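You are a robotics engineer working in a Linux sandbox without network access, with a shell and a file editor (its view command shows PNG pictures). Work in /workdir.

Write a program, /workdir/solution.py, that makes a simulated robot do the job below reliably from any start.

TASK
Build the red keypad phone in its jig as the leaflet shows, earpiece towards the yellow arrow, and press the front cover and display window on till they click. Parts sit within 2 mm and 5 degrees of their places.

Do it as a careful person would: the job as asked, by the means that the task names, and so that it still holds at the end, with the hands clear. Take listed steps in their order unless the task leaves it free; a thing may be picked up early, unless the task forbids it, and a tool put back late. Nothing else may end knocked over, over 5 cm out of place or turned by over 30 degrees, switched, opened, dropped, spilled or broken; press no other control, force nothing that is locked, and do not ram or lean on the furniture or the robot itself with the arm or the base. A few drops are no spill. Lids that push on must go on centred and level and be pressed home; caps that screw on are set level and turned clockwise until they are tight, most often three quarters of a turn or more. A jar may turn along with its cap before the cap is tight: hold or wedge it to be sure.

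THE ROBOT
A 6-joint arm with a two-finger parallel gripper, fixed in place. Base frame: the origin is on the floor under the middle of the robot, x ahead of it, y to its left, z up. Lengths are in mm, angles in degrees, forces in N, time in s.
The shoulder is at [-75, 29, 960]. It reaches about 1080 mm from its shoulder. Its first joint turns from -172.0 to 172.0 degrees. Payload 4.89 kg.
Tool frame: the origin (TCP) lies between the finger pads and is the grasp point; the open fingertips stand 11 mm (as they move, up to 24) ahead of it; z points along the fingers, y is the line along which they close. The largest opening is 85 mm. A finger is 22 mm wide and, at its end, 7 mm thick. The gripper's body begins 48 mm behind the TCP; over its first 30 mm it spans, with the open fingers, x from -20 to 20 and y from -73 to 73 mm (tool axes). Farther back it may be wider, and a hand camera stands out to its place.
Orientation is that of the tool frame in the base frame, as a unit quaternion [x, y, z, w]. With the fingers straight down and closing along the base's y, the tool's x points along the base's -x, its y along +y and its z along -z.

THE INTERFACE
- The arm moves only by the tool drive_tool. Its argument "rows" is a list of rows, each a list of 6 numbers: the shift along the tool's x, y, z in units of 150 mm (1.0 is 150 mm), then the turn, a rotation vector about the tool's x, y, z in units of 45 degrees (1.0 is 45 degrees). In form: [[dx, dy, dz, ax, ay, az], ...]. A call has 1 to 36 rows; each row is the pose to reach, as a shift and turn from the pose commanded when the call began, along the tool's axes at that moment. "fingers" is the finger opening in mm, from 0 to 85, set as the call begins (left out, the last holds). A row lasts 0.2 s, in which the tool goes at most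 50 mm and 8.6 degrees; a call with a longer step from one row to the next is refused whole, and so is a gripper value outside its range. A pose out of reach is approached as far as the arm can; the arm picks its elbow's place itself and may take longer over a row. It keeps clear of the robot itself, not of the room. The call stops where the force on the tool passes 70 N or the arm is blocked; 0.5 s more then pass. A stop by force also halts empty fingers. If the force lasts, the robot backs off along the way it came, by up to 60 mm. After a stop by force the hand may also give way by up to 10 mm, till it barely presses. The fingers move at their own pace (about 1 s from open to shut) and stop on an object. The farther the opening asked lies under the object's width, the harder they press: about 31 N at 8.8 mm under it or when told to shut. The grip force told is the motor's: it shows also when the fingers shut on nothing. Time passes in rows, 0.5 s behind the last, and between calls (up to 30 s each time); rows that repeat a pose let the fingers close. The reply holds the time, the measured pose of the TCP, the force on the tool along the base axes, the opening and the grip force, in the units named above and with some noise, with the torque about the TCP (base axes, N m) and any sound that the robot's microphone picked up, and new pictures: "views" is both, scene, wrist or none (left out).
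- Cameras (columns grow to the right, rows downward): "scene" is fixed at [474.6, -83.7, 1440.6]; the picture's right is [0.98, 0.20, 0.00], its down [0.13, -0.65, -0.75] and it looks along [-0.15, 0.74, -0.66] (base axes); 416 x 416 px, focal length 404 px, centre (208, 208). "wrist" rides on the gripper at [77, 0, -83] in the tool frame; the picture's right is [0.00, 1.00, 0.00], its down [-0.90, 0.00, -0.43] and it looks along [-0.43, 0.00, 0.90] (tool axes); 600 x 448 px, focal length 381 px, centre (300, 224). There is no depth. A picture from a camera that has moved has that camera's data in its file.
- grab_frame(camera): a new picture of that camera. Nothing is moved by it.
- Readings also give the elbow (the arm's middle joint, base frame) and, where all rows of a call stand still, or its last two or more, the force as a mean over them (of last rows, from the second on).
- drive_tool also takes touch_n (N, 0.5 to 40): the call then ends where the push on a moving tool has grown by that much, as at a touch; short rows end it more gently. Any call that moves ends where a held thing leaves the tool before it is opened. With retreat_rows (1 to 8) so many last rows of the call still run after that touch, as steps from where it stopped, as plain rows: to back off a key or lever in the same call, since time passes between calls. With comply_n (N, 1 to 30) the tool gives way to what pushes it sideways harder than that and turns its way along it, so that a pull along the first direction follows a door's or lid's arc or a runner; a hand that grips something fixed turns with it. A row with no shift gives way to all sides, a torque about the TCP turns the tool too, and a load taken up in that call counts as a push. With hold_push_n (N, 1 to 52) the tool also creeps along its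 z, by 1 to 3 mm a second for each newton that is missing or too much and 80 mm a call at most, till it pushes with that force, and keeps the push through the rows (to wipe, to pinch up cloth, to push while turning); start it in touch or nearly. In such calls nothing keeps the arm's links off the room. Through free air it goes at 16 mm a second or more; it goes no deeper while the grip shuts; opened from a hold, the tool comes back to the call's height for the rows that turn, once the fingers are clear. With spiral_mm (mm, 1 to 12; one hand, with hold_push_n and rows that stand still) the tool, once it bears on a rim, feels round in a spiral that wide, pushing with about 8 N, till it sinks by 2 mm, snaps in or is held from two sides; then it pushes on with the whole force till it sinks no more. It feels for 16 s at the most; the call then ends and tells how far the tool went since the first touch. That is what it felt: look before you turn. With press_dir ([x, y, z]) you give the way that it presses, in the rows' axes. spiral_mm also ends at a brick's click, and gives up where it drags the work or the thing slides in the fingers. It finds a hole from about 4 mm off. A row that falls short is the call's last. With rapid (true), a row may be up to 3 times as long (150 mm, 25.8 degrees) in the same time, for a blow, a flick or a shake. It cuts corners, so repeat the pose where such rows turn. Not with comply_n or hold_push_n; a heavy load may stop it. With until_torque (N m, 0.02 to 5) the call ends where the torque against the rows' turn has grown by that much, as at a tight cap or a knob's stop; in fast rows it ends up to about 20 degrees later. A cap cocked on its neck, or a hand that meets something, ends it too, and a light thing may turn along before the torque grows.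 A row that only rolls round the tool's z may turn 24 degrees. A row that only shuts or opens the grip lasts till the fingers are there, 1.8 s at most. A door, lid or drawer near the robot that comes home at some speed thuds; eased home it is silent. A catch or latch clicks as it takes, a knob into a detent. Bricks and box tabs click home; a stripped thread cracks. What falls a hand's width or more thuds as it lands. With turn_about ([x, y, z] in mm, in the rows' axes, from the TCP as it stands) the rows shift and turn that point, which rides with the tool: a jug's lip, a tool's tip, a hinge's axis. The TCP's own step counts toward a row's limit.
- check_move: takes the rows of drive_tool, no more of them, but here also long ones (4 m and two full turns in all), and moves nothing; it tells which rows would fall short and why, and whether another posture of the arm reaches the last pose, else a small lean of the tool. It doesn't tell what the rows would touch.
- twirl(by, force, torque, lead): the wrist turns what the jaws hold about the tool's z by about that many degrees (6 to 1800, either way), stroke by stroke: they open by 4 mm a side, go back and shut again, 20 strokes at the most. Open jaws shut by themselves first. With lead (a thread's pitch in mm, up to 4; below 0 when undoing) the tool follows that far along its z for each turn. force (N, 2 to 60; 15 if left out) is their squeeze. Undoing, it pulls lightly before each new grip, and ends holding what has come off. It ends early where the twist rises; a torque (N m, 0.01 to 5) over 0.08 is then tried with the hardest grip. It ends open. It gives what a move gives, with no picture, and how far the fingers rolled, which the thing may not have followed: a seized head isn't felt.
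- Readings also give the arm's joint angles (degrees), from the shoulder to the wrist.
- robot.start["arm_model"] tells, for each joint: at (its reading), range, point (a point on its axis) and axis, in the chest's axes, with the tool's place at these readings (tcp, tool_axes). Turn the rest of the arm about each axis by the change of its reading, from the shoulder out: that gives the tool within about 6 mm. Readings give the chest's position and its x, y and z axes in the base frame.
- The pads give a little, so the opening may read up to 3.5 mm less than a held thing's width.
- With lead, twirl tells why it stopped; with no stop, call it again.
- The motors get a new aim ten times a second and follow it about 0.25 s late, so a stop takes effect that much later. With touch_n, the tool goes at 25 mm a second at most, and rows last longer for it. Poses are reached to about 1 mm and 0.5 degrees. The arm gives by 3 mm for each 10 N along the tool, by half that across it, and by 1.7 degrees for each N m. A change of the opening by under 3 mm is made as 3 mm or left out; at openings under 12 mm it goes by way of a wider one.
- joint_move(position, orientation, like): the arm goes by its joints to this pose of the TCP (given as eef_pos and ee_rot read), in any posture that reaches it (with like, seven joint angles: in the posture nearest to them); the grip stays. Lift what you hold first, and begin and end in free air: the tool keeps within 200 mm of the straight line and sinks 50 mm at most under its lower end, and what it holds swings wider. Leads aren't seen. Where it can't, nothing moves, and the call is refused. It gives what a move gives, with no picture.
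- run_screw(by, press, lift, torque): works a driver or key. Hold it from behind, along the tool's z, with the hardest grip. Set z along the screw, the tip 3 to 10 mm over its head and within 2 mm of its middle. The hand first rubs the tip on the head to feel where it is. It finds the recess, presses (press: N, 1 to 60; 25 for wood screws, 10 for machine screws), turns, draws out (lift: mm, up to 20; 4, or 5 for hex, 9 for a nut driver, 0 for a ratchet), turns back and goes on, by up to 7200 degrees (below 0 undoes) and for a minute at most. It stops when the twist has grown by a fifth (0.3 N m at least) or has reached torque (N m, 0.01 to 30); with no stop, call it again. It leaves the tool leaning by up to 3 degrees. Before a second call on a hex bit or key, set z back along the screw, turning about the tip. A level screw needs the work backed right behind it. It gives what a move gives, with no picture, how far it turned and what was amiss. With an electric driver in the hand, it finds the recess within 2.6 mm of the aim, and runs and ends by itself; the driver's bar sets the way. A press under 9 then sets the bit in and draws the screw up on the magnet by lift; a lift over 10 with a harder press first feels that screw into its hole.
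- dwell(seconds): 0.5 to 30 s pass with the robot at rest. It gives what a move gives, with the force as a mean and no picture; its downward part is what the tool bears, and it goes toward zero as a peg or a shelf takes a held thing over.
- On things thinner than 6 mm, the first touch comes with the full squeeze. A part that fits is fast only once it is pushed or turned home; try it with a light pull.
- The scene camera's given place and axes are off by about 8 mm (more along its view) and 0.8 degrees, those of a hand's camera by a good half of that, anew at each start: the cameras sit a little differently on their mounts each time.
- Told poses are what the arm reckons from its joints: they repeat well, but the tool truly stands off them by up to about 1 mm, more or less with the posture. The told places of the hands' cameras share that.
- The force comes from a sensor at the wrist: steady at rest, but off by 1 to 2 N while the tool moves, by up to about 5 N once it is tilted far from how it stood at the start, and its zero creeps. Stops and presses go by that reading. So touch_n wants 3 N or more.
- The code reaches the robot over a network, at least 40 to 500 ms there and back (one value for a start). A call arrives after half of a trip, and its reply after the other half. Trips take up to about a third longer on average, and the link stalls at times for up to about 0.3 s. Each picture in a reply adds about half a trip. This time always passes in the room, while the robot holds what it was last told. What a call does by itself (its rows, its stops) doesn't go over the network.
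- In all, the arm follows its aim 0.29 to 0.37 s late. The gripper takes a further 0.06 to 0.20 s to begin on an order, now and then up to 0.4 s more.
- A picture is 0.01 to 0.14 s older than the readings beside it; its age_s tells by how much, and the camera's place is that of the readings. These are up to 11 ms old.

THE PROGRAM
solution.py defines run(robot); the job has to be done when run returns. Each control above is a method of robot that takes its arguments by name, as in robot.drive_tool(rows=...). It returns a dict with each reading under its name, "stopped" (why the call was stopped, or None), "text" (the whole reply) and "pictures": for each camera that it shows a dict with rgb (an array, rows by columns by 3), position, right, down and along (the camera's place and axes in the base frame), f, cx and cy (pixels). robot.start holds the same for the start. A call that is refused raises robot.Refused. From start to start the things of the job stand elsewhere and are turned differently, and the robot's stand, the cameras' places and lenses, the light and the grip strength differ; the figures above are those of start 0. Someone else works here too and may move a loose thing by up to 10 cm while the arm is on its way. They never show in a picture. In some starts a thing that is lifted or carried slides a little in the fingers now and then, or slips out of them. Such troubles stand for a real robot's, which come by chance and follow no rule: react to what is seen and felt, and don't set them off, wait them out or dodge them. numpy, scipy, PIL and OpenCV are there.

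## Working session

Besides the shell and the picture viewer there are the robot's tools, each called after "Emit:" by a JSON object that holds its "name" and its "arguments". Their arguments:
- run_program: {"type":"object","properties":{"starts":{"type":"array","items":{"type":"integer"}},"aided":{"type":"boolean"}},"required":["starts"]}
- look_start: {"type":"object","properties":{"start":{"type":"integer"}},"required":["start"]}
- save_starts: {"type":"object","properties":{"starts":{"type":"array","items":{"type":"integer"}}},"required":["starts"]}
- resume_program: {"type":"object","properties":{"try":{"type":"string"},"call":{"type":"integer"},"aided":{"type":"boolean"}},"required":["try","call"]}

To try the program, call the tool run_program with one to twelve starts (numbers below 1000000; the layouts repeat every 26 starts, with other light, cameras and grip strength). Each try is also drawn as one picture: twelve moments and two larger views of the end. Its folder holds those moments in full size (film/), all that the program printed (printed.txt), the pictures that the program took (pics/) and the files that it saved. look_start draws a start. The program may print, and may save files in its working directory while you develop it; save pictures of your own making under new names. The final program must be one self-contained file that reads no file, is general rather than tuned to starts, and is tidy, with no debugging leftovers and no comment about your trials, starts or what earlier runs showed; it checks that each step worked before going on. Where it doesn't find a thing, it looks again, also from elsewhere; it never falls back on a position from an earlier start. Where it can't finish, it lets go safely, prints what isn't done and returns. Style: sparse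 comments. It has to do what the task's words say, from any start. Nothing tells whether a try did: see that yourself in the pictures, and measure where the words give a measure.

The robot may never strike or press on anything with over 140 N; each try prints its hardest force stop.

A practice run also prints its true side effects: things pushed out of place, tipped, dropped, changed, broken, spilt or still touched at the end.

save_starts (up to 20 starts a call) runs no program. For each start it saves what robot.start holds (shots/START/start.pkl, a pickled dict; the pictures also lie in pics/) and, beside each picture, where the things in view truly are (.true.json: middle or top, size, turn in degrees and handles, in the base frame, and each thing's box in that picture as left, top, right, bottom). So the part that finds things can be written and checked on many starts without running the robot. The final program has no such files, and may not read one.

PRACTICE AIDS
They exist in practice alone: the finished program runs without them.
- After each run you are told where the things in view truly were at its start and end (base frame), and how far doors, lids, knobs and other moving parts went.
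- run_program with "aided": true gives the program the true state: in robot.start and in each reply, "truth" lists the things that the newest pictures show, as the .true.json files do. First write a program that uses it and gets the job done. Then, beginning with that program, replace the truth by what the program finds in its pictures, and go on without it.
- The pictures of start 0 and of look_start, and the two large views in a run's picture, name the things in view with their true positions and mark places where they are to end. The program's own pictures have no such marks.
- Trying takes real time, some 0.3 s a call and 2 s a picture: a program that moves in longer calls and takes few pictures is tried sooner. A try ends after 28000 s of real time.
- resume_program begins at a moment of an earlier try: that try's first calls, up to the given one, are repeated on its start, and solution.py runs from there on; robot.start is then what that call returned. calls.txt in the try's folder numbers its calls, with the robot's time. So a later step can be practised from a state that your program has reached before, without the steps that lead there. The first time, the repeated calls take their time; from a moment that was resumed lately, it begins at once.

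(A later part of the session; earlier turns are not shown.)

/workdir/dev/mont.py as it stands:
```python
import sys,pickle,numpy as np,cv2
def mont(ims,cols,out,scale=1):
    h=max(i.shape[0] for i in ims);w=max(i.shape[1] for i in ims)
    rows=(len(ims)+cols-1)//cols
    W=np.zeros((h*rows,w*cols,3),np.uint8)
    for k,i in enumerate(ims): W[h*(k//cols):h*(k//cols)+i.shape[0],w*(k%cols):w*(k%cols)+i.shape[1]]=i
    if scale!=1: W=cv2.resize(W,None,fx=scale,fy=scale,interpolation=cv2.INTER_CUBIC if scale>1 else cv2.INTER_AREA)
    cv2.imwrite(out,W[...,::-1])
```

```bash
cd /workdir && cat dev/p2_vision.py
```

```text
# ------------------------------------------------------------------ vision

CAMERA_ON_TOOL = rigid((76.9, 0, -83.1), (0, -25.47, 0)) @ frame(yaw=90)
Fit = namedtuple('Fit', 'pose support colour seen stiffness')
LYING = (30, 30, 6, 1.5, 1.5, 30)
FREE = (30, 30, 30, 30, 30, 30)


class View:
    """A picture with its camera's pose; told is that pose before the mount's correction."""

    def __init__(self, picture, mount=np.eye(4), opening=None):
        axes = np.c_[picture['right'], picture['down'], picture['along']]
        self.told = rigid(picture['position'], Rotation.from_matrix(axes).as_rotvec(degrees=True))
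        self.camera = self.told @ mount
        self.tool = self.told @ inverse(CAMERA_ON_TOOL)
        self.fingers = [] if opening is None else [finger_model(opening)]
        self.rgb = picture['rgb'].astype(np.float32)
        self.f, self.centre = picture['f'], np.array([picture['cx'], picture['cy']]) - 0.5

    def project(self, points):
        local = place(inverse(self.camera), points)
        return self.f * local[..., :2] / np.maximum(local[..., 2:], 1.0) + self.centre

    def ground(self, pixels, z):
        rays = np.c_[(np.asarray(pixels) - self.centre) / self.f, np.ones(len(pixels))] @ self.camera[:3, :3].T
        return self.camera[:3, 3] + rays * (z - self.camera[2, 3]) / np.minimum(rays[:, 2:], -0.2)

    def sample(self, pixels, image=None, how=cv2.INTER_CUBIC):
        grid = pixels.reshape(-1, pixels.shape[-2], 2).astype(np.float32)
        out = cv2.remap(self.rgb if image is None else image, grid, None, how, borderMode=cv2.BORDER_REPLICATE)
        return out.reshape(*pixels.shape[:-1], -1)

    def inside(self, pixels, margin=3):
        return ((pixels > margin) & (pixels < np.array(self.rgb.shape[1::-1]) - 1 - margin)).all(-1)

    def visible(self, points, things):
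        free = self.inside(self.project(points))
        for model, pose in things + [(fingers, self.tool) for fingers in self.fingers]:
            start = place(inverse(pose), points)
            ray = place(inverse(pose), self.camera[:3, 3]) - start
            for normals, limits, _ in model.blocks:
                rate = ray @ normals.T
                rate[np.abs(rate) < 1e-9] = 1e-9
                cross = (limits - 0.04 - start @ normals.T) / rate
                enter = np.where(rate < 0, cross, 0).max(1).clip(0)
                free &= enter >= np.where(rate > 0, cross, 1).min(1)
        return free


def likeness(rgb, tint):
    """How well colours match a named one, from 0 to 1."""
    def hue(colour):
        log = np.log(np.maximum(colour, 0) + 10.0)
        return log[..., 0] - log[..., 1], log[..., 2] - log[..., 1]
    (a, b), (a0, b0) = hue(rgb), hue(np.array(COLOURS[tint], np.float32))
    light = rgb.mean(-1)
    amiss = np.log((light.clip(*BRIGHTNESS.get(tint, (45, 175))) + 25) / (light.clip(0) + 25))
    return np.exp(-0.5 * (((a - a0) ** 2 + (b - b0) ** 2) / (0.15 + 0.22 * np.hypot(a0, b0)) ** 2 + (amiss / 0.2) ** 2))


def edge_field(rgb, blur):
    """Edge strength from 0 to 1 as a vector at twice the angle of the edge's normal."""
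    image = cv2.GaussianBlur(np.sqrt(np.maximum(rgb, 0) + 8.0), (0, 0), blur)
    gx, gy = cv2.Sobel(image, -1, 1, 0, scale=0.125), cv2.Sobel(image, -1, 0, 1, scale=0.125)
    field = np.dstack([(gx * gx - gy * gy).sum(2), 2 * (gx * gy).sum(2)])
    return field / (np.linalg.norm(field, axis=2, keepdims=True) + (0.22 / blur) ** 2)


def search(model, view, z, count=3, around=None, radius=np.inf):
    """Best level poses of a model that lies with its bottom at height z, as (score, pose)."""
    top = z + model.ends[model.upper, 0, 2].mean()
    height = view.camera[2, 3] - top
    step = max(model.size.max() / 80, 0.5, 0.8 * height / view.f)
    rows, cols = view.rgb.shape[:2]
    corners = view.ground([(0, 0), (cols, 0), (0, rows), (cols, rows)], top)[:, :2]
    reach = norm(model.size[:2]) / 2
    middle = view.ground([view.centre], top)[0, :2] if around is None else np.asarray(around)[:2]
    radius = min(radius, 0.85 * height)
    low, high = np.maximum(corners.min(0), middle - radius), np.minimum(corners.max(0), middle + radius)
    if (high - low < 2 * step).any():
        return []
    pad = int(reach / step) + 2
    xs, ys = (np.arange(-pad, int((b - a) / step) + pad) * step + a for a, b in zip(low, high))
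    ground = np.dstack([*np.meshgrid(xs, ys), np.full((len(ys), len(xs)), top)])
    pixels = view.project(ground)
    source = cv2.GaussianBlur(view.rgb, (0, 0), max(0.3, 0.4 * step * view.f / height))
    flat = view.sample(pixels, source, cv2.INTER_LINEAR)
    coarse = ground[::4, ::4]
    seen = view.visible(coarse.reshape(-1, 3), []).reshape(coarse.shape[:2]).astype(np.uint8)
    seen = cv2.erode(np.kron(seen, np.ones((4, 4), np.uint8))[:len(ys), :len(xs)], np.ones((5, 5))) > 0
    field = edge_field(flat, 0.8)
    edges = [np.where(seen, cv2.dilate(field @ np.float32([np.cos(a), np.sin(a)]), np.ones((2, 2))), np.float32(0.3))
             for a in np.arange(12) * np.pi / 6]
    tints = {t: np.where(seen, likeness(flat, t), 0.3).astype(np.float32) for t in set(model.tints)}
    ends = model.ends[model.upper][:, :, :2]
    length = np.linalg.norm(ends[:, 1] - ends[:, 0], axis=1)
    ends = ends[np.searchsorted(np.cumsum(length), (np.arange(70) + 0.5) / 70 * length.sum())]
    bearing = np.degrees(np.arctan2(*(ends[:, 1] - ends[:, 0]).T[::-1])) + 90
    turns = np.arange(0, model.period or 1, np.degrees(1.8 * step / reach))
    shape = (len(ys) - 2 * pad, len(xs) - 2 * pad)
    best, best_turn = np.zeros(shape, np.float32), np.zeros(shape, np.float32)

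    def mean_at(maps, points, turn):
        total = np.zeros(shape, np.float32)
        for image, (i, j) in zip(maps, np.round(points @ frame(yaw=turn)[:2, :2].T / step).astype(int) + pad):
            total += image[j:j + shape[0], i:i + shape[1]]
        return total / len(points)

    for turn in turns:
        score = mean_at([edges[k] for k in np.round((bearing + turn) / 15).astype(int) % 12], ends.mean(1), turn)
        score *= mean_at([tints[t] for t in model.tints], model.spots[:, :2], turn)
        best_turn[score > best] = turn
        best = np.maximum(best, score)
    found = []
    for _ in range(count):
        j, i = np.unravel_index(best.argmax(), shape)
        found.append((float(best[j, i]), frame(xs[i + pad], ys[j + pad], z, best_turn[j, i])))
        cv2.circle(best, (int(i), int(j)), int(model.size[:2].min() / 2 / step), 0, -1)
    return found


def seek(model, view, heights, **where):
    found = [hit for z in heights for hit in search(model, view, z, 1, **where)]
    return max(found, key=lambda hit: hit[0], default=(0.0, None))


def clear_edges(model, pose, view, others):
    """Which edge pieces a view shows, and a weight that is low where another edge runs close by."""
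    ends = place(pose, model.ends)
    things = [(model, pose)] + others
    shown = np.flatnonzero(view.visible(ends[:, 0] * 0.85 + ends[:, 1] * 0.15, things)
                           & view.visible(ends[:, 0] * 0.15 + ends[:, 1] * 0.85, things))
    pixels = view.project(ends[shown])
    run = pixels[:, 1] - pixels[:, 0]
    length = np.linalg.norm(run, axis=1) + 1e-9
    run /= length[:, None]
    gap = pixels.mean(1)[None] - pixels.mean(1)[:, None]
    along = np.abs((gap * run[:, None]).sum(2))
    across = np.abs(gap[..., 0] * run[:, None, 1] - gap[..., 1] * run[:, None, 0])
    close = (np.abs(run @ run.T) > 0.95) & (along < 0.55 * length[:, None]) & (across > 0.4) & (across < 2.5)
    return shown, np.minimum(length, 10) / 10 * np.where(close.any(1), 0.25, 1.0)


def measure(model, pose, view, shown, reach):
    """Per edge piece: how a twist of the pose moves it in the picture, and offsets and merits of edges nearby."""
    ends = place(pose, model.ends[shown])
    pixels = view.project(ends)
    run = pixels[:, 1] - pixels[:, 0]
    normal = np.c_[run[:, 1], -run[:, 0]] / (np.linalg.norm(run, axis=1, keepdims=True) + 1e-9)
    offsets = np.arange(-reach - 1.5, reach + 1.6, 0.5)
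    along = pixels[:, :1] + np.linspace(0.12, 0.88, 5)[:, None] * run[:, None]
    profile = view.sample(along[:, :, None] + offsets[:, None] * normal[:, None, None]).mean(1)
    slope = (profile[:, 3:-1] - profile[:, 1:-3]) * 0.5 + (profile[:, 4:] - profile[:, :-4]) * 0.25
    steps = model.steps[shown]
    contrast = np.where(steps.any(1)[:, None], (slope * steps[:, None]).sum(2), np.linalg.norm(slope, axis=2))
    left, mid, right = contrast[:, :-2], contrast[:, 1:-1], contrast[:, 2:]
    offsets = offsets[3:-3] + (0.25 * (right - left) / np.maximum(2 * mid - left - right, 1e-6)).clip(-0.3, 0.3)
    mid = np.where((mid > left) & (mid >= right) & (mid > 2.5), mid, 0)
    merit = mid / (mid + 6 + 0.15 * mid.max(1, keepdims=True))
    strongest = np.argsort(-merit, axis=1)[:, :2 + int(reach) // 2]
    points = ends.mean(1)
    local = place(inverse(view.camera), points)
    gradient = np.c_[normal, -(normal * local[:, :2]).sum(1) / local[:, 2]] * view.f / local[:, 2:]
    gradient = gradient @ view.camera[:3, :3].T
    rows = np.c_[gradient @ pose[:3, :3], np.radians(np.cross(points - pose[:3, 3], gradient)) @ pose[:3, :3]]
    return rows, np.take_along_axis(offsets, strongest, 1), np.take_along_axis(merit, strongest, 1)


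def settle(rows, offsets, merits, prior, pull, starts):
    """From each starting twist, matches pieces to edges and solves, in turn; gives the best twist and its support."""
    steps = starts
    outer = (rows[:, :, None] * rows[:, None]).reshape(-1, 36)
    for scale in (2.0, 1.5, 1.1, 0.8, 0.7, 0.7)[0 if len(starts) > 1 else 2:]:
        gaps = (offsets[None] - (steps @ rows.T)[..., None]).astype(np.float32)
        closeness = merits.astype(np.float32) * np.exp(-0.5 * (gaps / scale) ** 2)
        pick = closeness.argmax(2)[..., None]
        weight = np.take_along_axis(closeness, pick, 2)[..., 0] / 0.5 ** 2
        gap = np.take_along_axis(gaps, pick, 2)[..., 0]
        stiffness = (weight @ outer).reshape(-1, 6, 6) + np.diag(prior)
        steps = steps + np.linalg.solve(stiffness, ((weight * gap) @ rows + prior * (pull - steps))[..., None])[..., 0]
    best = np.argmax(weight.sum(1) * 0.7 ** 2 - 0.5 * (prior * (steps - pull) ** 2).sum(1))
    return steps[best], weight[best] * 0.5 ** 2, stiffness[best]


def fit(model, pose, views, slack, others=(), reach=2.0, anchor=None):
    """Lays a model's edges on those in the views, up to reach (mm) away; slack ties it to the anchor pose."""
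    anchor = pose if anchor is None else anchor
    slack = np.array(slack, float)
    scale = max(view.f / norm(view.camera[:3, 3] - pose[:3, 3]) for view in views)
    arm = np.radians(norm(model.size[:2]) / 2)
    spread = np.minimum(2 * slack, reach * np.array([1, 1, 1, 0.4 / arm, 0.4 / arm, 0.6 / arm]))
    random = np.random.default_rng(0)
    for share, tries in ((1, 250), (0.35, 30), (0, 1), (0, 1)):
        shown = [(view, *clear_edges(model, pose, view, list(others))) for view in views]
        shown = [entry for entry in shown if len(entry[1]) > 3]
        if not shown:
            return Fit(pose, 0.0, 0.0, 0.0, np.eye(6))
        pixels = round(2.5 + 1.2 * share * reach * scale)
        rows, offsets, merits = map(
            np.concatenate, zip(*[measure(model, pose, view, pieces, pixels) for view, pieces, _ in shown]))
        weight = np.concatenate([entry[2] for entry in shown])
        starts = random.uniform(-1, 1, (tries, 6)) * spread * share
        starts[0] = 0
        step, agreement, stiffness = settle(rows, offsets, merits * weight[:, None], slack ** -2,
                                            twist(inverse(pose) @ anchor), starts)
        pose = pose @ rigid(step[:3], step[3:])
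    seen = sum(model.upper[entry[1]].sum() for entry in shown) / model.upper.sum() / len(views)
    return Fit(pose, agreement.sum() / weight.sum(), colour_match(model, pose, views, others), seen, stiffness)


def colour_match(model, pose, views, others=()):
    spots, tints, scores = place(pose, model.spots), np.array(model.tints), []
    for view in views:
        shown = view.visible(spots, list(others))
        colours = view.sample(view.project(spots)[None])[0]
        for tint in set(tints[shown]):
            scores.extend(likeness(colours[shown & (tints == tint)], tint))
    return float(np.mean(scores)) if scores else 0.0


def calibrate(sightings, height):
    """The wrist camera's offset from its told place and the pose of a level model at a known height."""
    first = sightings[0][1].pose
    measured = []
    for view, seen in sightings:
        to_camera = inverse(view.camera) @ seen.pose
        wobble = adjoint(inverse(to_camera))
        spread = np.linalg.inv(seen.stiffness) + wobble @ np.diag((0.12 ** 2,) * 3 + (0.02 ** 2,) * 3) @ wobble.T
        measured.append((view.told, to_camera, np.linalg.cholesky(np.linalg.inv(spread)).T))

    def unpack(x):
        return rigid(x[:3], x[3:6]), frame(*first[:3, 3], yaw_of(first)) @ rigid(x[6:9], x[9:])

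    def residuals(x):
        offset, where = unpack(x)
        return np.concatenate([scale @ twist(inverse(told @ offset @ to_camera) @ where)
                               for told, to_camera, scale in measured]
                              + [x[:3] / 6, x[3:6], x[9:11] / 0.1, [(where[2, 3] - height) / 0.1]])

    solution = least_squares(residuals, np.zeros(12), loss='soft_l1', f_scale=2.0)
    return *unpack(solution.x), float(np.sqrt(np.mean(solution.fun ** 2)))
```

```bash
cd /workdir && cat dev/p3_hand.py dev/dbg.py
```

```text
# ------------------------------------------------------------------ motion

FINGERS_DOWN = rigid(turn=(180, 0, 0))
ARM_SPAN, WRIST_ASIDE, WRIST_AHEAD, WRIST_TO_TCP, WRIST_RANGE = 809.0, 133.5, 100.0, 242.0, 168.0


class Trouble(Exception):
    """A step did not work."""


def tool_pose(position, yaw, lean=0.0, roll=0.0):
    """Fingers down with the tool's x along yaw; a lean of 25 degrees points the camera straight down."""
    return frame(*position, yaw) @ FINGERS_DOWN @ rigid(turn=(roll, 0, 0)) @ rigid(turn=(0, lean, 0))


def turned_about(point, turn):
    return rigid(point, turn) @ rigid(-np.asarray(point))


def tilt_and_yaw(tool):
    """A tool's orientation as a yaw followed by a tilt (rotation vector) about a level axis."""
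    axis = np.cross((0, 0, -1), tool[:3, 2])
    tilt = axis / max(norm(axis), 1e-9) * (180 - tilt_of(tool))
    return tilt, yaw_of(rigid(turn=-tilt) @ tool)


class Hand:
    """Moves the tool through poses in the base frame and keeps track of what was commanded."""

    def __init__(self, robot):
        self.robot = robot
        self.mount = np.eye(4)
        self.holding = False
        self.base = np.add(robot.start['arm_model']['point'][0], robot.start['chest position'])
        self.note(robot.start)
        self.aim = self.pose

    def note(self, reading):
        self.reading = reading
        self.pose = rigid(reading['eef_pos'], Rotation.from_quat(reading['ee_rot']).as_rotvec(degrees=True))
        self.opening = reading['width']

    def posture(self, pose):
        """How far the arm must stretch for a pose, and the last joint's angle."""
        wrist = pose[:3, 3] - WRIST_TO_TCP * pose[:3, 2] - self.base
        bearing = np.arctan2(wrist[1], wrist[0]) - np.arcsin(min(1.0, WRIST_ASIDE / norm(wrist[:2])))
        across = np.array([-np.sin(bearing), np.cos(bearing), 0])
        ahead = np.cross(pose[:3, 2], across)
        ahead /= norm(ahead)
        return (norm(wrist - WRIST_ASIDE * across - WRIST_AHEAD * ahead),
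                np.degrees(np.arctan2(ahead @ pose[:3, 1], -ahead @ pose[:3, 0])))

    def reaches(self, pose):
        stretch, wrist = self.posture(pose)
        return stretch < ARM_SPAN and abs(wrist) < WRIST_RANGE

    def within_reach(self, pose, pivot=None):
        """The pose, swung about a point towards the robot as far as it takes to be reached."""
        pivot = place(pose, (0, 0, 22)) if pivot is None else pivot
        outward = (pivot - self.base) * (1, 1, 0)
        axis = np.cross(outward / norm(outward), (0, 0, 1))
        for swing in range(0, 50, 2):
            for spin in (0, 15, -15, 30, -30):
                swung = turned_about(pivot, swing * axis) @ turned_about(pivot, (0, 0, spin)) @ pose
                if self.reaches(swung):
                    return swung
                if self.posture(swung)[0] >= ARM_SPAN:
                    break
        raise Trouble('a place is out of reach')

    def path(self, start, goal, pace):
        """Poses a row apart, eased at both ends, turning the way round that the wrist allows."""
        (tilt, yaw), (last_tilt, last_yaw) = tilt_and_yaw(start), tilt_and_yaw(goal)
        turn = wrap(last_yaw - yaw)
        turn += 360 * round((self.posture(start)[1] - self.posture(goal)[1] - turn) / 360)
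        rows = max(norm(goal[:3, 3] - start[:3, 3]) / pace, np.hypot(turn, norm(last_tilt - tilt)) / 7.5)
        speed = np.ones(int(np.ceil(rows + 1e-9)))
        if len(speed) > 2:
            speed = np.r_[0.5, speed[1:], 0.5]
        return [rigid(start[:3, 3] + t * (goal[:3, 3] - start[:3, 3]), tilt + t * (last_tilt - tilt))
                @ tool_pose((0, 0, 0), yaw + t * turn) for t in np.cumsum(speed) / speed.sum()]

    def move(self, *goals, pace=40.0, rest=0, **options):
        """Goes through the goals in short rows; gives the reason if the arm was stopped."""
        poses = []
        for goal in goals:
            poses += self.path(poses[-1] if poses else self.aim, goal, pace)
        poses += poses[-1:] * rest
        while poses:
            part, poses = poses[:20], poses[20:]
            rows = [(twist(inverse(self.aim) @ p) / (150, 150, 150, 45, 45, 45)).tolist() for p in part]
            self.note(self.robot.drive_tool(rows=rows, **options))
            line, self.aim = [self.aim] + part, part[-1]
            if self.reading['stopped']:
                line = np.array([p[:3, 3] for p in line])
                line = np.linspace(line[:-1], line[1:], 40).reshape(-1, 3)
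                nearest = line[np.linalg.norm(line - self.pose[:3, 3], axis=1).argmin()]
                self.aim = shifted(self.aim, nearest - self.aim[:3, 3])
                self.resync(2.5, 1.0)
                log('  stop:', self.reading['stopped'][:60], ps(self.pose), self.reading['ft_force'])  #D
            if self.holding and self.reading['grip_force'] < 3:
                self.holding = False
                raise Trouble('it slipped out of the fingers')
            if self.reading['stopped']:
                return self.reading['stopped']
        return None

    def resync(self, shift, turn, share=0.0):
        """Takes the measured pose as the commanded one where the two have come apart."""
        off = twist(inverse(self.aim) @ self.pose)
        apart = norm(off[:3]) > shift or norm(off[3:]) > turn
        if apart: log('  resync', off)  #D
        self.aim = self.pose if apart else self.aim @ rigid(share * off[:3], share * off[3:])
        return apart

    def travel(self, *goals, rest=1, **options):
        """A move through free air that has to arrive."""
        for _ in range(3):
            stopped = self.move(*goals, rest=rest, **options)
            if stopped and 'left the tool' not in stopped:
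                raise Trouble('the arm was stopped: ' + stopped)
            if not stopped and not self.resync(2.0, 0.8, 0.25):
                return
            goals = goals[-1:]
        if norm(self.pose[:3, 3] - goals[-1][:3, 3]) > 5:
            raise Trouble('the arm fell short of a pose')

    def rise(self, height, **options):
        self.travel(self.within_reach(shifted(self.aim, (0, 0, height))), **options)

    def lower(self, distance, force=3.5, pace=1.5):
        """Straight down by so much, or until a touch; tells whether it touched."""
        return self.move(shifted(self.aim, (0, 0, -distance)), pace=pace, rest=1, touch_n=force) is not None

    def grip(self, width):
        self.move(self.aim, rest=1, fingers=width - 2.8)
        self.holding = self.reading['grip_force'] > 4 and self.opening > width - 1.5
        return self.holding

    def let_go(self):
        self.holding = False
        self.move(self.aim, rest=1, fingers=min(self.opening + 4, 85))
        self.rise(16, pace=6)

    def look(self):
        picture = self.robot.grab_frame(camera='wrist')['pictures']['wrist']
        return View(picture, self.mount, self.opening)


import pickle as _pk, time as _time
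np.set_printoptions(precision=2, suppress=True, linewidth=220)
def ps(p): return '[%7.2f %7.2f %7.2f | %5.2f %5.2f %7.2f]'%(*p[:3,3],np.degrees(np.arcsin(p[2,1])),-np.degrees(np.arcsin(p[2,0])),yaw_of(p))
def fs(f): return ps(f.pose)+' s%.2f c%.2f v%.2f'%f[1:4]
_N=[0,0]
def log(*a): print('c%d p%d'%tuple(_N),*[('%.2f'%x if isinstance(x,float) else x) for x in a])
def sounds(h): return [l for l in h.reading['text'].split('\n') if not l.startswith(('time_s','eef_pos','ee_rot','ft_force','torque','width','grip_force','joint','elbow','chest','mean force'))]
class _Count:
    def __init__(s,r): s._r=r; s.start=r.start; s.Refused=r.Refused; s.w=85
    def __getattr__(s,k):
        f=getattr(s._r,k)
        def g(**a):
            out=f(**a);_N[0]+=1
            s.w=out.get('width',s.w)
            if out.get('pictures'): _N[1]+=1; _W.append(s.w)
            t=[l for l in out['text'].split('\n') if 'sound' in l.lower() or 'heard' in l.lower()]
            if t: log('   SOUND',t)
            return out
        return g
_W=[]
_run=run
def run(robot):
    t=_time.process_time()
    try: _run(_Count(robot))
    finally:
        log('cpu',_time.process_time()-t); _pk.dump(_W,open('widths.pkl','wb'))

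def dump(job,step):
    if job.robot.start['time_s']>0: return
    _pk.dump(dict(call=_N[0],mount=job.hand.mount,jig=job.jig,built={m.name:p for m,p in job.built.items()},aim=job.hand.aim,
        survey=[{k:(v.astype(np.uint8) if k=='rgb' else v) for k,v in x.__dict__.items() if k!='fingers'} for x in job.survey],
        arm=job.robot.start['arm_model'],chest=job.robot.start['chest position'],reading={k:v for k,v in job.hand.reading.items() if k!='pictures'}),
        open('state%d.pkl'%[s.model.name for s in STEPS].index(step.model.name),'wb'))
def restore(robot,path):
    st=_pk.load(open(path,'rb'));robot=_Count(robot)
    robot.start={**st['reading'],**robot.start,'arm_model':st['arm'],'chest position':st['chest']}
    job=Job(robot);job.hand.mount=st['mount'];job.jig=st['jig'];job.hand.aim=st['aim'];job.hand.resync(1.5,.6)
    names={s.model.name:s.model for s in STEPS};job.built={names[k]:p for k,p in st['built'].items()}
    for d in st['survey']:
        v=View.__new__(View);v.__dict__.update(d);v.rgb=v.rgb.astype(np.float32);v.fingers=[finger_model(85)];job.survey.append(v)
    return job
```

```bash
cd /workdir && cat dev/p4_job.py; cat dev/lib.py
```

```text
# --------------------------------------------------------------------- job

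JIG, SHELL, BOARD, COVER, WINDOW = jig_model(), shell_model(), board_model(), cover_model(), window_model()
TABLE, TRAY, STAND = -12.0, -7.0, 0.0

# onto, seat: the thing that takes the part, and where on it.  turn, aside, tip: the tool's yaw on the
# part, its offset, and the fingertips' height over the part's bottom.  span: the width gripped.
# hover, release: the part's height over its seat when it is lined up, and the lowest that it is taken to.
Step = namedtuple('Step', 'model onto seat turn aside tip span hover release')
STEPS = [
    Step(SHELL, JIG, (0, 0, 0), -90, (0, 0), 2.8, 54, 7, -1.5),
    Step(battery_model(), SHELL, (0, -14, 2), 0, (0, 0), 2.1, 52, 5, -1.5),
    Step(aerial_model(), SHELL, (5, -51, 2), 0, (0, 0), 2.4, 11, 6, 0),
    Step(speaker_model(), SHELL, (-9, 29, 2), 180, (1, 0), 2.4, 20, 5.5, 3.3),
    Step(motor_model(), SHELL, (14, 29, 2), 180, (-2.5, 0), 2.3, 16, 6, -1.5),
    Step(BOARD, SHELL, (0, 0, 8), -90, (0, 0), -1.5, 48, 7, -1.5),
    Step(display_model(), BOARD, (0, 23.5, 1.5), -90, (0, 0), 0.7, 38, 5, -1.5),
    Step(earpiece_model(), BOARD, (2.1, 52.4, 1.5), -90, (0, 3.8), 0.9, 16, 5.5, -1.5),
    Step(keys_model(), BOARD, (0, -23.5, 1.5), -90, (0, 0), 3.2, 38.8, 5, -1.5),
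    Step(COVER, SHELL, (0, 0, 8), -90, (0, 0), 3.5, 54, 8, -1.5),
    Step(WINDOW, COVER, (0, 23.5, 7), -90, (0, 0), 0.1, 40, 4.5, -1.5),
]


def middle(model, pose):
    return place(pose, (0, 0, model.size[2] / 2))


def level(pose, z=None):
    return frame(*pose[:2, 3], pose[2, 3] if z is None else z, yaw_of(pose))


def nearest_alike(model, pose, yaw):
    """Of the poses in which a symmetric part looks the same, the one nearest to a yaw."""
    turn = wrap(yaw - yaw_of(pose))
    return pose @ frame(yaw=round(turn / model.period) * model.period if model.period else turn)


def grasp(turn, aside, tip, span, lean=0.0):
    """The tool's pose on a part; a leaning finger grips with its lowest corner."""
    corner = np.sign(lean) * 11
    pad = np.sign(lean) * np.clip(abs(lean) - 4, 0, 8)
    tool = tool_pose((*aside, 0), turn, lean) @ rigid((-pad, 0, -finger_reach(span)))
    low = min(place(tool, (x, 0, finger_reach(span)))[2] for x in (corner, -corner))
    return shifted(tool, (0, 0, tip - low))


class Job:
    def __init__(self, robot):
        self.robot = robot
        self.hand = Hand(robot)
        self.jig = None
        self.built = {}
        self.survey = []

    # ---- looking

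    def aim_at(self, point, yaw, distance, lean=0.0, roll=0.0, aside=0.0):
        tool = tool_pose((0, 0, 0), yaw, lean, roll)
        tool = shifted(tool, point - place(tool @ CAMERA_ON_TOOL, (aside, 0, distance)))
        return self.hand.within_reach(tool, point)

    def go(self, goal, **options):
        """Travels to a pose, over everything that lies on the table."""
        start = self.hand.aim
        goals = [goal]
        if self.jig is not None and norm(goal[:2, 3] - start[:2, 3]) > 25:
            top = self.jig[2, 3] + 58
            goals = [shifted(p, (0, 0, top - p[2, 3])) for p in (start, goal) if p[2, 3] < top - 1] + goals
        self.hand.travel(*goals, **options)

    def look_at(self, *where, **how):
        self.go(self.aim_at(*where, **how), rest=1, fingers=85)
        return self.hand.look()

    def facing(self, point):
        """The tool's yaw that puts the camera on the robot's side of a point."""
        x, y = (self.hand.base - point)[:2]
        return np.degrees(np.arctan2(y, x))

    def find_jig(self):
        view = View(self.robot.start['pictures']['scene'])
        score, pose = seek(JIG, view, (680, 760, 840))
        log('scene', score, ps(pose))  #D
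        view = self.look_at(pose[:3, 3], self.facing(pose[:3, 3]), 330)
        score, pose = seek(JIG, view, pose[2, 3] + np.arange(-48, 49, 12), around=pose[:3, 3], radius=90)
        seen = fit(JIG, pose, [view], FREE, reach=5)
        log('jig', score, fs(seen))  #D
        ways = [seen.pose, seen.pose @ frame(yaw=180)]
        yellow = [likeness(view.sample(view.project(place(p, (0, 76, 1.5)))[None, None]), 'yellow').item()
                  for p in ways]
        log('arrow', yellow)  #D
        self.jig = level(ways[int(np.argmax(yellow))])
        self.measure_jig(view)

    def measure_jig(self, far):
        """Feels the jig's height and looks at it from all sides, which also tells how the camera sits."""
        hand, centre = self.hand, self.jig[:3, 3]
        yaw = self.facing(centre)
        views = [far, self.look_at(centre, yaw, 170)]
        seen = fit(JIG, self.jig, views[1:], FREE, reach=9)
        self.jig = level(seen.pose)
        centre = self.jig[:3, 3]
        self.go(tool_pose(centre + (0, 0, finger_reach(20) + 12), yaw_of(self.jig) - 90), fingers=20, rest=3)
        if not hand.lower(24):
            raise Trouble('the jig is not where it was seen')
        height = hand.pose[2, 3] - finger_reach(hand.opening)
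        hand.travel(shifted(hand.aim, (0, 0, 30)))
        for turn, lean, roll in ((-80, 0, 0), (-80, 22, 0), (0, 10, -20), (0, -18, 0), (0, 10, 20),
                                 (80, 22, 0), (80, 0, 0)):
            views.append(self.look_at(centre, yaw + turn, 185, lean, roll))
        sightings = [(view, fit(JIG, self.jig, [view], FREE, reach=9)) for view in views]
        for _, f in sightings: log('  ', fs(f))  #D
        hand.mount, self.jig, error = calibrate([s for s in sightings if s[1].support > 0.45], height)
        log('mount', twist(hand.mount), ps(self.jig), error, 'touch', height)  #D

    def things(self, but=None):
        return [(JIG, self.jig)] + [(m, p) for m, p in self.built.items() if m is not but]

    def registered(self, view, others=()):
        """The view, moved so that the jig shows just where it is known to be."""
        seen = fit(JIG, self.jig, [view], (1.5, 1.5, 0.3, 0.05, 0.05, 0.2), self.things()[1:] + list(others), 1.5)
        log('    reg', twist(inverse(self.jig) @ seen.pose), '%.2f' % seen.support)  #D
        if seen.support > 0.35:
            view.camera, view.tool = (self.jig @ inverse(seen.pose) @ p for p in (view.camera, view.tool))
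        return view

    def look_round(self):
        spots = [place(self.jig, (x, y, TRAY)) for x, y in ((-240, -60), (0, -150), (230, -60))]
        self.survey = [self.look_at(spot, self.facing(spot), 300) for spot in spots]

    def heights(self, model):
        usual = (TABLE, TRAY) if model in (SHELL, COVER) else (STAND,)
        return [self.jig[2, 3] + z for z in usual]

    def guesses(self, model):
        if not self.survey:
            self.look_round()
        found = [hit for view in self.survey for z in self.heights(model) for hit in search(model, view, z, 2)]
        found.sort(key=lambda hit: -hit[0])
        log('  hits', [(round(s, 2), place(inverse(self.jig), p[:3, 3]).round().tolist()) for s, p in found[:5]])  #D
        tried = []
        for score, pose in found:
            if score > 0.25 and all(norm(pose[:2, 3] - p[:2, 3]) > 15 for p in tried):
                tried.append(pose)
                yield pose

    def two_views(self, model, pose, yaw):
        distance = 160 + 0.3 * model.size.max()
        return [self.look_at(middle(model, pose), yaw, distance, aside=side) for side in (-42, 42)]

    def inspect(self, step, guess):
        model = step.model
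        guess = nearest_alike(model, guess, yaw_of(self.jig))
        yaw = yaw_of(guess) + step.turn
        if abs(wrap(yaw - self.facing(guess[:3, 3]))) > 100:
            yaw += 180
        views = self.two_views(model, guess, yaw)
        best = None
        for z in sorted(self.jig[2, 3] + np.array([TABLE, TRAY, STAND]), key=lambda z: abs(z - guess[2, 3])):
            _, pose = seek(model, views[0], [z], around=guess[:3, 3], radius=30)
            seen = fit(model, pose, views, (30, 30, 4, 4, 4, 30), reach=3 + model.size.max() / 30)
            log('  inspect', fs(seen))  #D
            if best is None or seen.support * seen.colour > best.support * best.colour:
                best = seen
            if best.support > 0.55 and best.colour > 0.6:
                break
        if best.support < 0.4 or best.colour < 0.45:
            return None
        pose = best.pose
        z = min(self.jig[2, 3] + np.array([TABLE, TRAY, STAND]), key=lambda z: abs(z - pose[2, 3]))
        if abs(z - pose[2, 3]) < 1.2 and np.radians(tilt_of(pose)) * model.size[:2].min() < 1.2:
            flat = level(pose, 0.6 * z + 0.4 * pose[2, 3])
            pose = fit(model, flat, views, (3, 3, 0.02, 0.05, 0.05, 3), reach=1).pose
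        return nearest_alike(model, pose, yaw_of(self.jig))

    def locate(self, step, guess=None):
        pose = None if guess is None else self.inspect(step, guess)
        if pose is None:
            for guess in self.guesses(step.model):
                pose = self.inspect(step, guess)
                if pose is not None:
                    break
        if pose is None:
            raise Trouble('the %s was not found' % step.model.name)
        return pose

    # ---- taking

    def can_take(self, pose, grip):
        return all(self.hand.reaches(shifted(pose @ grip, (0, 0, z))) for z in (0, 25))

    def direct_grasp(self, step, pose):
        for lean in (0, -2, 2, -4, 4):
            for back in (0, 12, 24) if step.model.size[1] > 100 else (0,):
                grip = grasp(step.turn, np.add(step.aside, (0, -back)), step.tip - 0.1 * abs(lean), step.span, lean)
                if self.can_take(pose, grip):
                    return grip
        return None

    def take(self, model, pose, grip, span):
        """Grips and lifts a part; gives its pose in the tool's frame."""
        hand = self.hand
        self.go(shifted(pose @ grip, (0, 0, 14)), fingers=span + 11, rest=2)
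        seen = fit(model, pose, [hand.look()], (3, 3, 0.05, 0.2, 0.2, 2), reach=2.5)
        log('  before', fs(seen))  #D
        pose = seen.pose
        goal = pose @ grip
        hand.travel(shifted(goal, (0, 0, 8)))
        touched = hand.lower(hand.pose[2, 3] - goal[2, 3], pace=2.5)
        for _ in range(0 if touched else 4):
            high = hand.pose[2, 3] - goal[2, 3]
            if -0.85 < high < 0.3:
                break
            hand.move(shifted(hand.aim, (0, 0, -0.6 * np.sign(high))), rest=1)
        hand.grip(span - 2.8)
        log('  grip', touched, hand.opening, hand.reading['grip_force'], 'high', hand.pose[2, 3] - goal[2, 3])  #D
        if hand.reading['grip_force'] < 4.5:
            raise Trouble('the %s was missed' % model.name)
        view = hand.look()
        seen = fit(model, pose, [view], (1, 2, 0.05, 0.3, 0.3, 2), reach=2)
        log('  gripped', fs(seen), twist(inverse(view.tool) @ seen.pose @ grip))  #D
        hand.travel(shifted(hand.aim, (0, 0, 8)), pace=4)
        return inverse(view.tool) @ seen.pose

    def carry(self, held, goal):
        """Brings the held part to a pose, over everything that lies on the table."""
        hand = self.hand
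        top = self.jig[2, 3] + 28
        ends = (hand.aim @ held, goal)
        way = [hand.within_reach(shifted(p, (0, 0, max(0, top - p[2, 3]))) @ inverse(held), p[:3, 3]) for p in ends]
        hand.travel(*way, goal @ inverse(held), pace=30, rest=1)

    def let_go(self, span):
        self.hand.grip(span + 4)
        self.hand.travel(shifted(self.hand.aim, (0, 0, 16)), pace=6)

    def bring_closer(self, step, pose):
        """Moves a part that cannot be taken as it has to be held to a free spot before the jig."""
        model = step.model
        for lean in sorted(range(-36, 37, 2), key=abs):
            for turn in (-90, 90, 0, 180):
                span = step.span if (turn - step.turn) % 180 == 0 else model.size[int(turn % 180 == 0)]
                grip = grasp(turn, (0, 0), 1.0, span, lean)
                if span < 60 and self.can_take(pose, grip):
                    break
            else:
                continue
            break
        else:
            raise Trouble('the %s is out of reach' % model.name)
        log('  staging', turn, lean)  #D
        spot = self.jig @ frame(0, -150, TABLE, 0 if turn != 90 else 90)
        held = self.take(model, pose, grip, span)
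        self.carry(held, shifted(spot, (0, 0, 12)))
        self.hand.lower(16)
        self.let_go(span)
        return spot

    # ---- putting in

    def seat_of(self, step):
        base = self.jig if step.onto is JIG else self.built[step.onto]
        return base @ frame(*step.seat)

    def in_hand(self, step, held):
        """Where the held part is, as seen beside the jig, and its pose in the tool's frame."""
        view = self.hand.look()
        view = self.registered(view, [(step.model, view.tool @ held)])
        seen = fit(step.model, view.tool @ held, [view], (1.5, 1, 0.1, 0.4, 0.5, 2), self.things(), 2)
        pose = nearest_alike(step.model, seen.pose, yaw_of(self.seat_of(step)))
        log('  held', twist(inverse(view.tool @ held) @ pose), 's%.2f c%.2f v%.2f' % seen[1:4], 'off', twist(inverse(self.seat_of(step)) @ pose))  #D
        return pose, inverse(view.tool) @ pose

    def line_up(self, step, held, goal):
        """The arm moves in steps of about a millimetre, so a small part is swung the last bit of the way."""
        hand = self.hand
        size = step.model.size.max()
        for attempt in range(7):
            pose, held = self.in_hand(step, held)
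            error = twist(inverse(pose) @ goal)
            miss = np.hypot(norm(error[:2]), np.radians(error[5]) * size / 4)
            if miss < (0.2 if size < 60 else 0.4) + 0.06 * attempt and abs(error[2]) < 1.5:
                break
            if size < 60 and norm(error[:2]) < 0.8 and tilt_of(pose) < 1.2 and abs(error[2]) < 1.5:
                x, y = np.degrees((goal - pose)[:2, 3] / (hand.aim[2, 3] - pose[2, 3]))
                hand.move(turned_about(hand.aim[:3, 3], (y, -x, error[5])) @ hand.aim, rest=1)
            else:
                share = 1.0 if norm(error[:3]) > 1.5 else 0.7
                hand.move(pose @ rigid(share * error[:3], share * error[3:]) @ inverse(pose) @ hand.aim, pace=5, rest=1)
        return held

    def put_in(self, step, held):
        hand, seat = self.hand, self.seat_of(step)
        self.carry(held, shifted(seat, (0, 0, step.hover + 7)))
        held = self.line_up(step, held, shifted(seat, (0, 0, step.hover)))
        touched = hand.lower((hand.pose @ held)[2, 3] - seat[2, 3] - step.release, 7 if step.span > 53 else 3.5, 1)
        log('  down', touched, twist(inverse(seat) @ hand.pose @ held), hand.reading['ft_force'])  #D
        self.in_hand(step, held)  #D
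        self.let_go(step.span)

    def pat(self, step, pose):
        """How far above its seated height a part feels."""
        hand = self.hand
        top = self.seat_of(step) @ grasp(step.turn, step.aside, 2 if step.model is SHELL else step.model.size[2], 0)
        self.go(shifted(top, np.r_[pose[:2, 3] - self.seat_of(step)[:2, 3], 9]), fingers=0, rest=3)
        hand.lower(12, pace=1)
        rise = hand.pose[2, 3] - top[2, 3]
        log('  PAT', rise)  #D
        hand.travel(shifted(hand.aim, (0, 0, 12)))
        return rise

    def check(self, step):
        model, seat = step.model, self.seat_of(step)
        views = [self.registered(view, [(model, seat)]) for view in self.two_views(model, seat, yaw_of(self.jig) - 90)]
        for base in (SHELL, BOARD, COVER):
            if base in self.built and base is step.onto:
                old = self.built[base]
                seen = fit(base, old, views, (0.5, 0.5, 0.05, 0.02, 0.02, 0.4), self.things(base) + [(model, seat)], 1)
                log('  base', twist(inverse(old) @ seen.pose), 's%.2f' % seen.support)  #D
                self.built[base] = seen.pose
        seat = self.seat_of(step)
        seen = fit(model, seat, views, (3, 3, 3, 6, 6, 6), self.things(model), 3)
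        log('  CHECK', twist(inverse(seat) @ seen.pose), 's%.2f c%.2f v%.2f' % seen[1:4])  #D
        self.built[model] = level(seen.pose, seat[2, 3])
        if model.size[2] < 7 and model is not WINDOW or model is SHELL:
            self.pat(step, seen.pose)

    def press(self, step, opening, y):
        hand, seat = self.hand, self.seat_of(step)
        top = place(seat, (0, y, step.model.size[2] + finger_reach(opening)))
        self.go(tool_pose(top + (0, 0, 9), yaw_of(seat) - 90), fingers=opening, rest=3)
        hand.lower(12)
        log('  press from', hand.pose[2, 3] - top[2])  #D
        for k in range(8):
            hand.move(shifted(hand.aim, (0, 0, -2)), pace=1, rest=2)
            log('  press', hand.pose[2, 3] - top[2], hand.reading['ft_force'], sounds(hand))  #D
            if hand.reading['ft_force'][2] > 32 or 'click' in hand.reading['text']:
                break
        hand.travel(tool_pose(top + (0, 0, 15), yaw_of(seat) - 90), pace=6)

    def fit_part(self, step):
        log('==', step.model.name); dump(self, step)  #D
        pose = self.locate(step)
        grip = self.direct_grasp(step, pose)
        if grip is None:
            pose = self.locate(step, self.bring_closer(step, pose))
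            grip = self.direct_grasp(step, pose)
        self.put_in(step, self.take(step.model, pose, grip, step.span))
        self.check(step)
        if step.model is COVER:
            self.press(step, 42, 0)
            self.check(step)
        if step.model is WINDOW:
            self.press(step, 26, 0)
            self.check(step)


def run(robot):
    job = Job(robot)
    job.find_jig()
    for step in STEPS:
        job.fit_part(step)
import sys,pickle,time,glob,json,os
exec(''.join(open(f).read() for f in sorted(glob.glob('/workdir/dev/p[12]_*.py'))))
np.set_printoptions(precision=2,suppress=True,linewidth=200)
sys.path.insert(0,'/workdir/dev')
from mont import mont
M={k:globals()[k+'_model']() for k in 'jig shell battery aerial speaker motor board display earpiece keys cover window'.split()}
TN=dict(shell='red back shell',battery='small white battery',speaker='round loudspeaker',aerial='orange aerial block',motor='blue shaker motor',board='long green circuit board',display='small display',earpiece='silver earpiece',keys='rubber key mat',cover='red front cover',window='display window')
def draw(view,things,S=3,box=None,size=None):
    im=cv2.resize(view.rgb.clip(0,255).astype(np.uint8),None,fx=S,fy=S,interpolation=cv2.INTER_CUBIC);allp=[]
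    for k,(m,p) in enumerate(things):
        sh,w=clear_edges(m,p,view,[t for j,t in enumerate(things) if j!=k])
        px=(view.project(place(p,m.ends))+.5)*S-.5
        if k==0: allp=px.reshape(-1,2)
        for a,b in px[sh]: cv2.line(im,tuple(((a*.75+b*.25)*16).astype(int)),tuple(((a*.25+b*.75)*16).astype(int)),(0,255,255) if k==0 else (255,255,0),1,cv2.LINE_AA,4)
    if box:
        c=(allp.min(0)+allp.max(0))/2;h=int((allp.max(0)-allp.min(0)).max()/2+box*S)
        im=cv2.getRectSubPix(im,(2*h,2*h),(float(round(c[0])),float(round(c[1]))))
        if size: im=cv2.resize(im,(size,size),interpolation=cv2.INTER_AREA if 2*h>size else cv2.INTER_CUBIC)
    return im
def ps(p): return '[%7.2f %7.2f %7.2f | %5.2f %5.2f %7.2f]'%(*p[:3,3],np.degrees(np.arcsin(p[2,1])),-np.degrees(np.arcsin(p[2,0])),yaw_of(p))
def fs(f): return ps(f.pose)+' s%.2f c%.2f v%.2f'%f[1:4]
```

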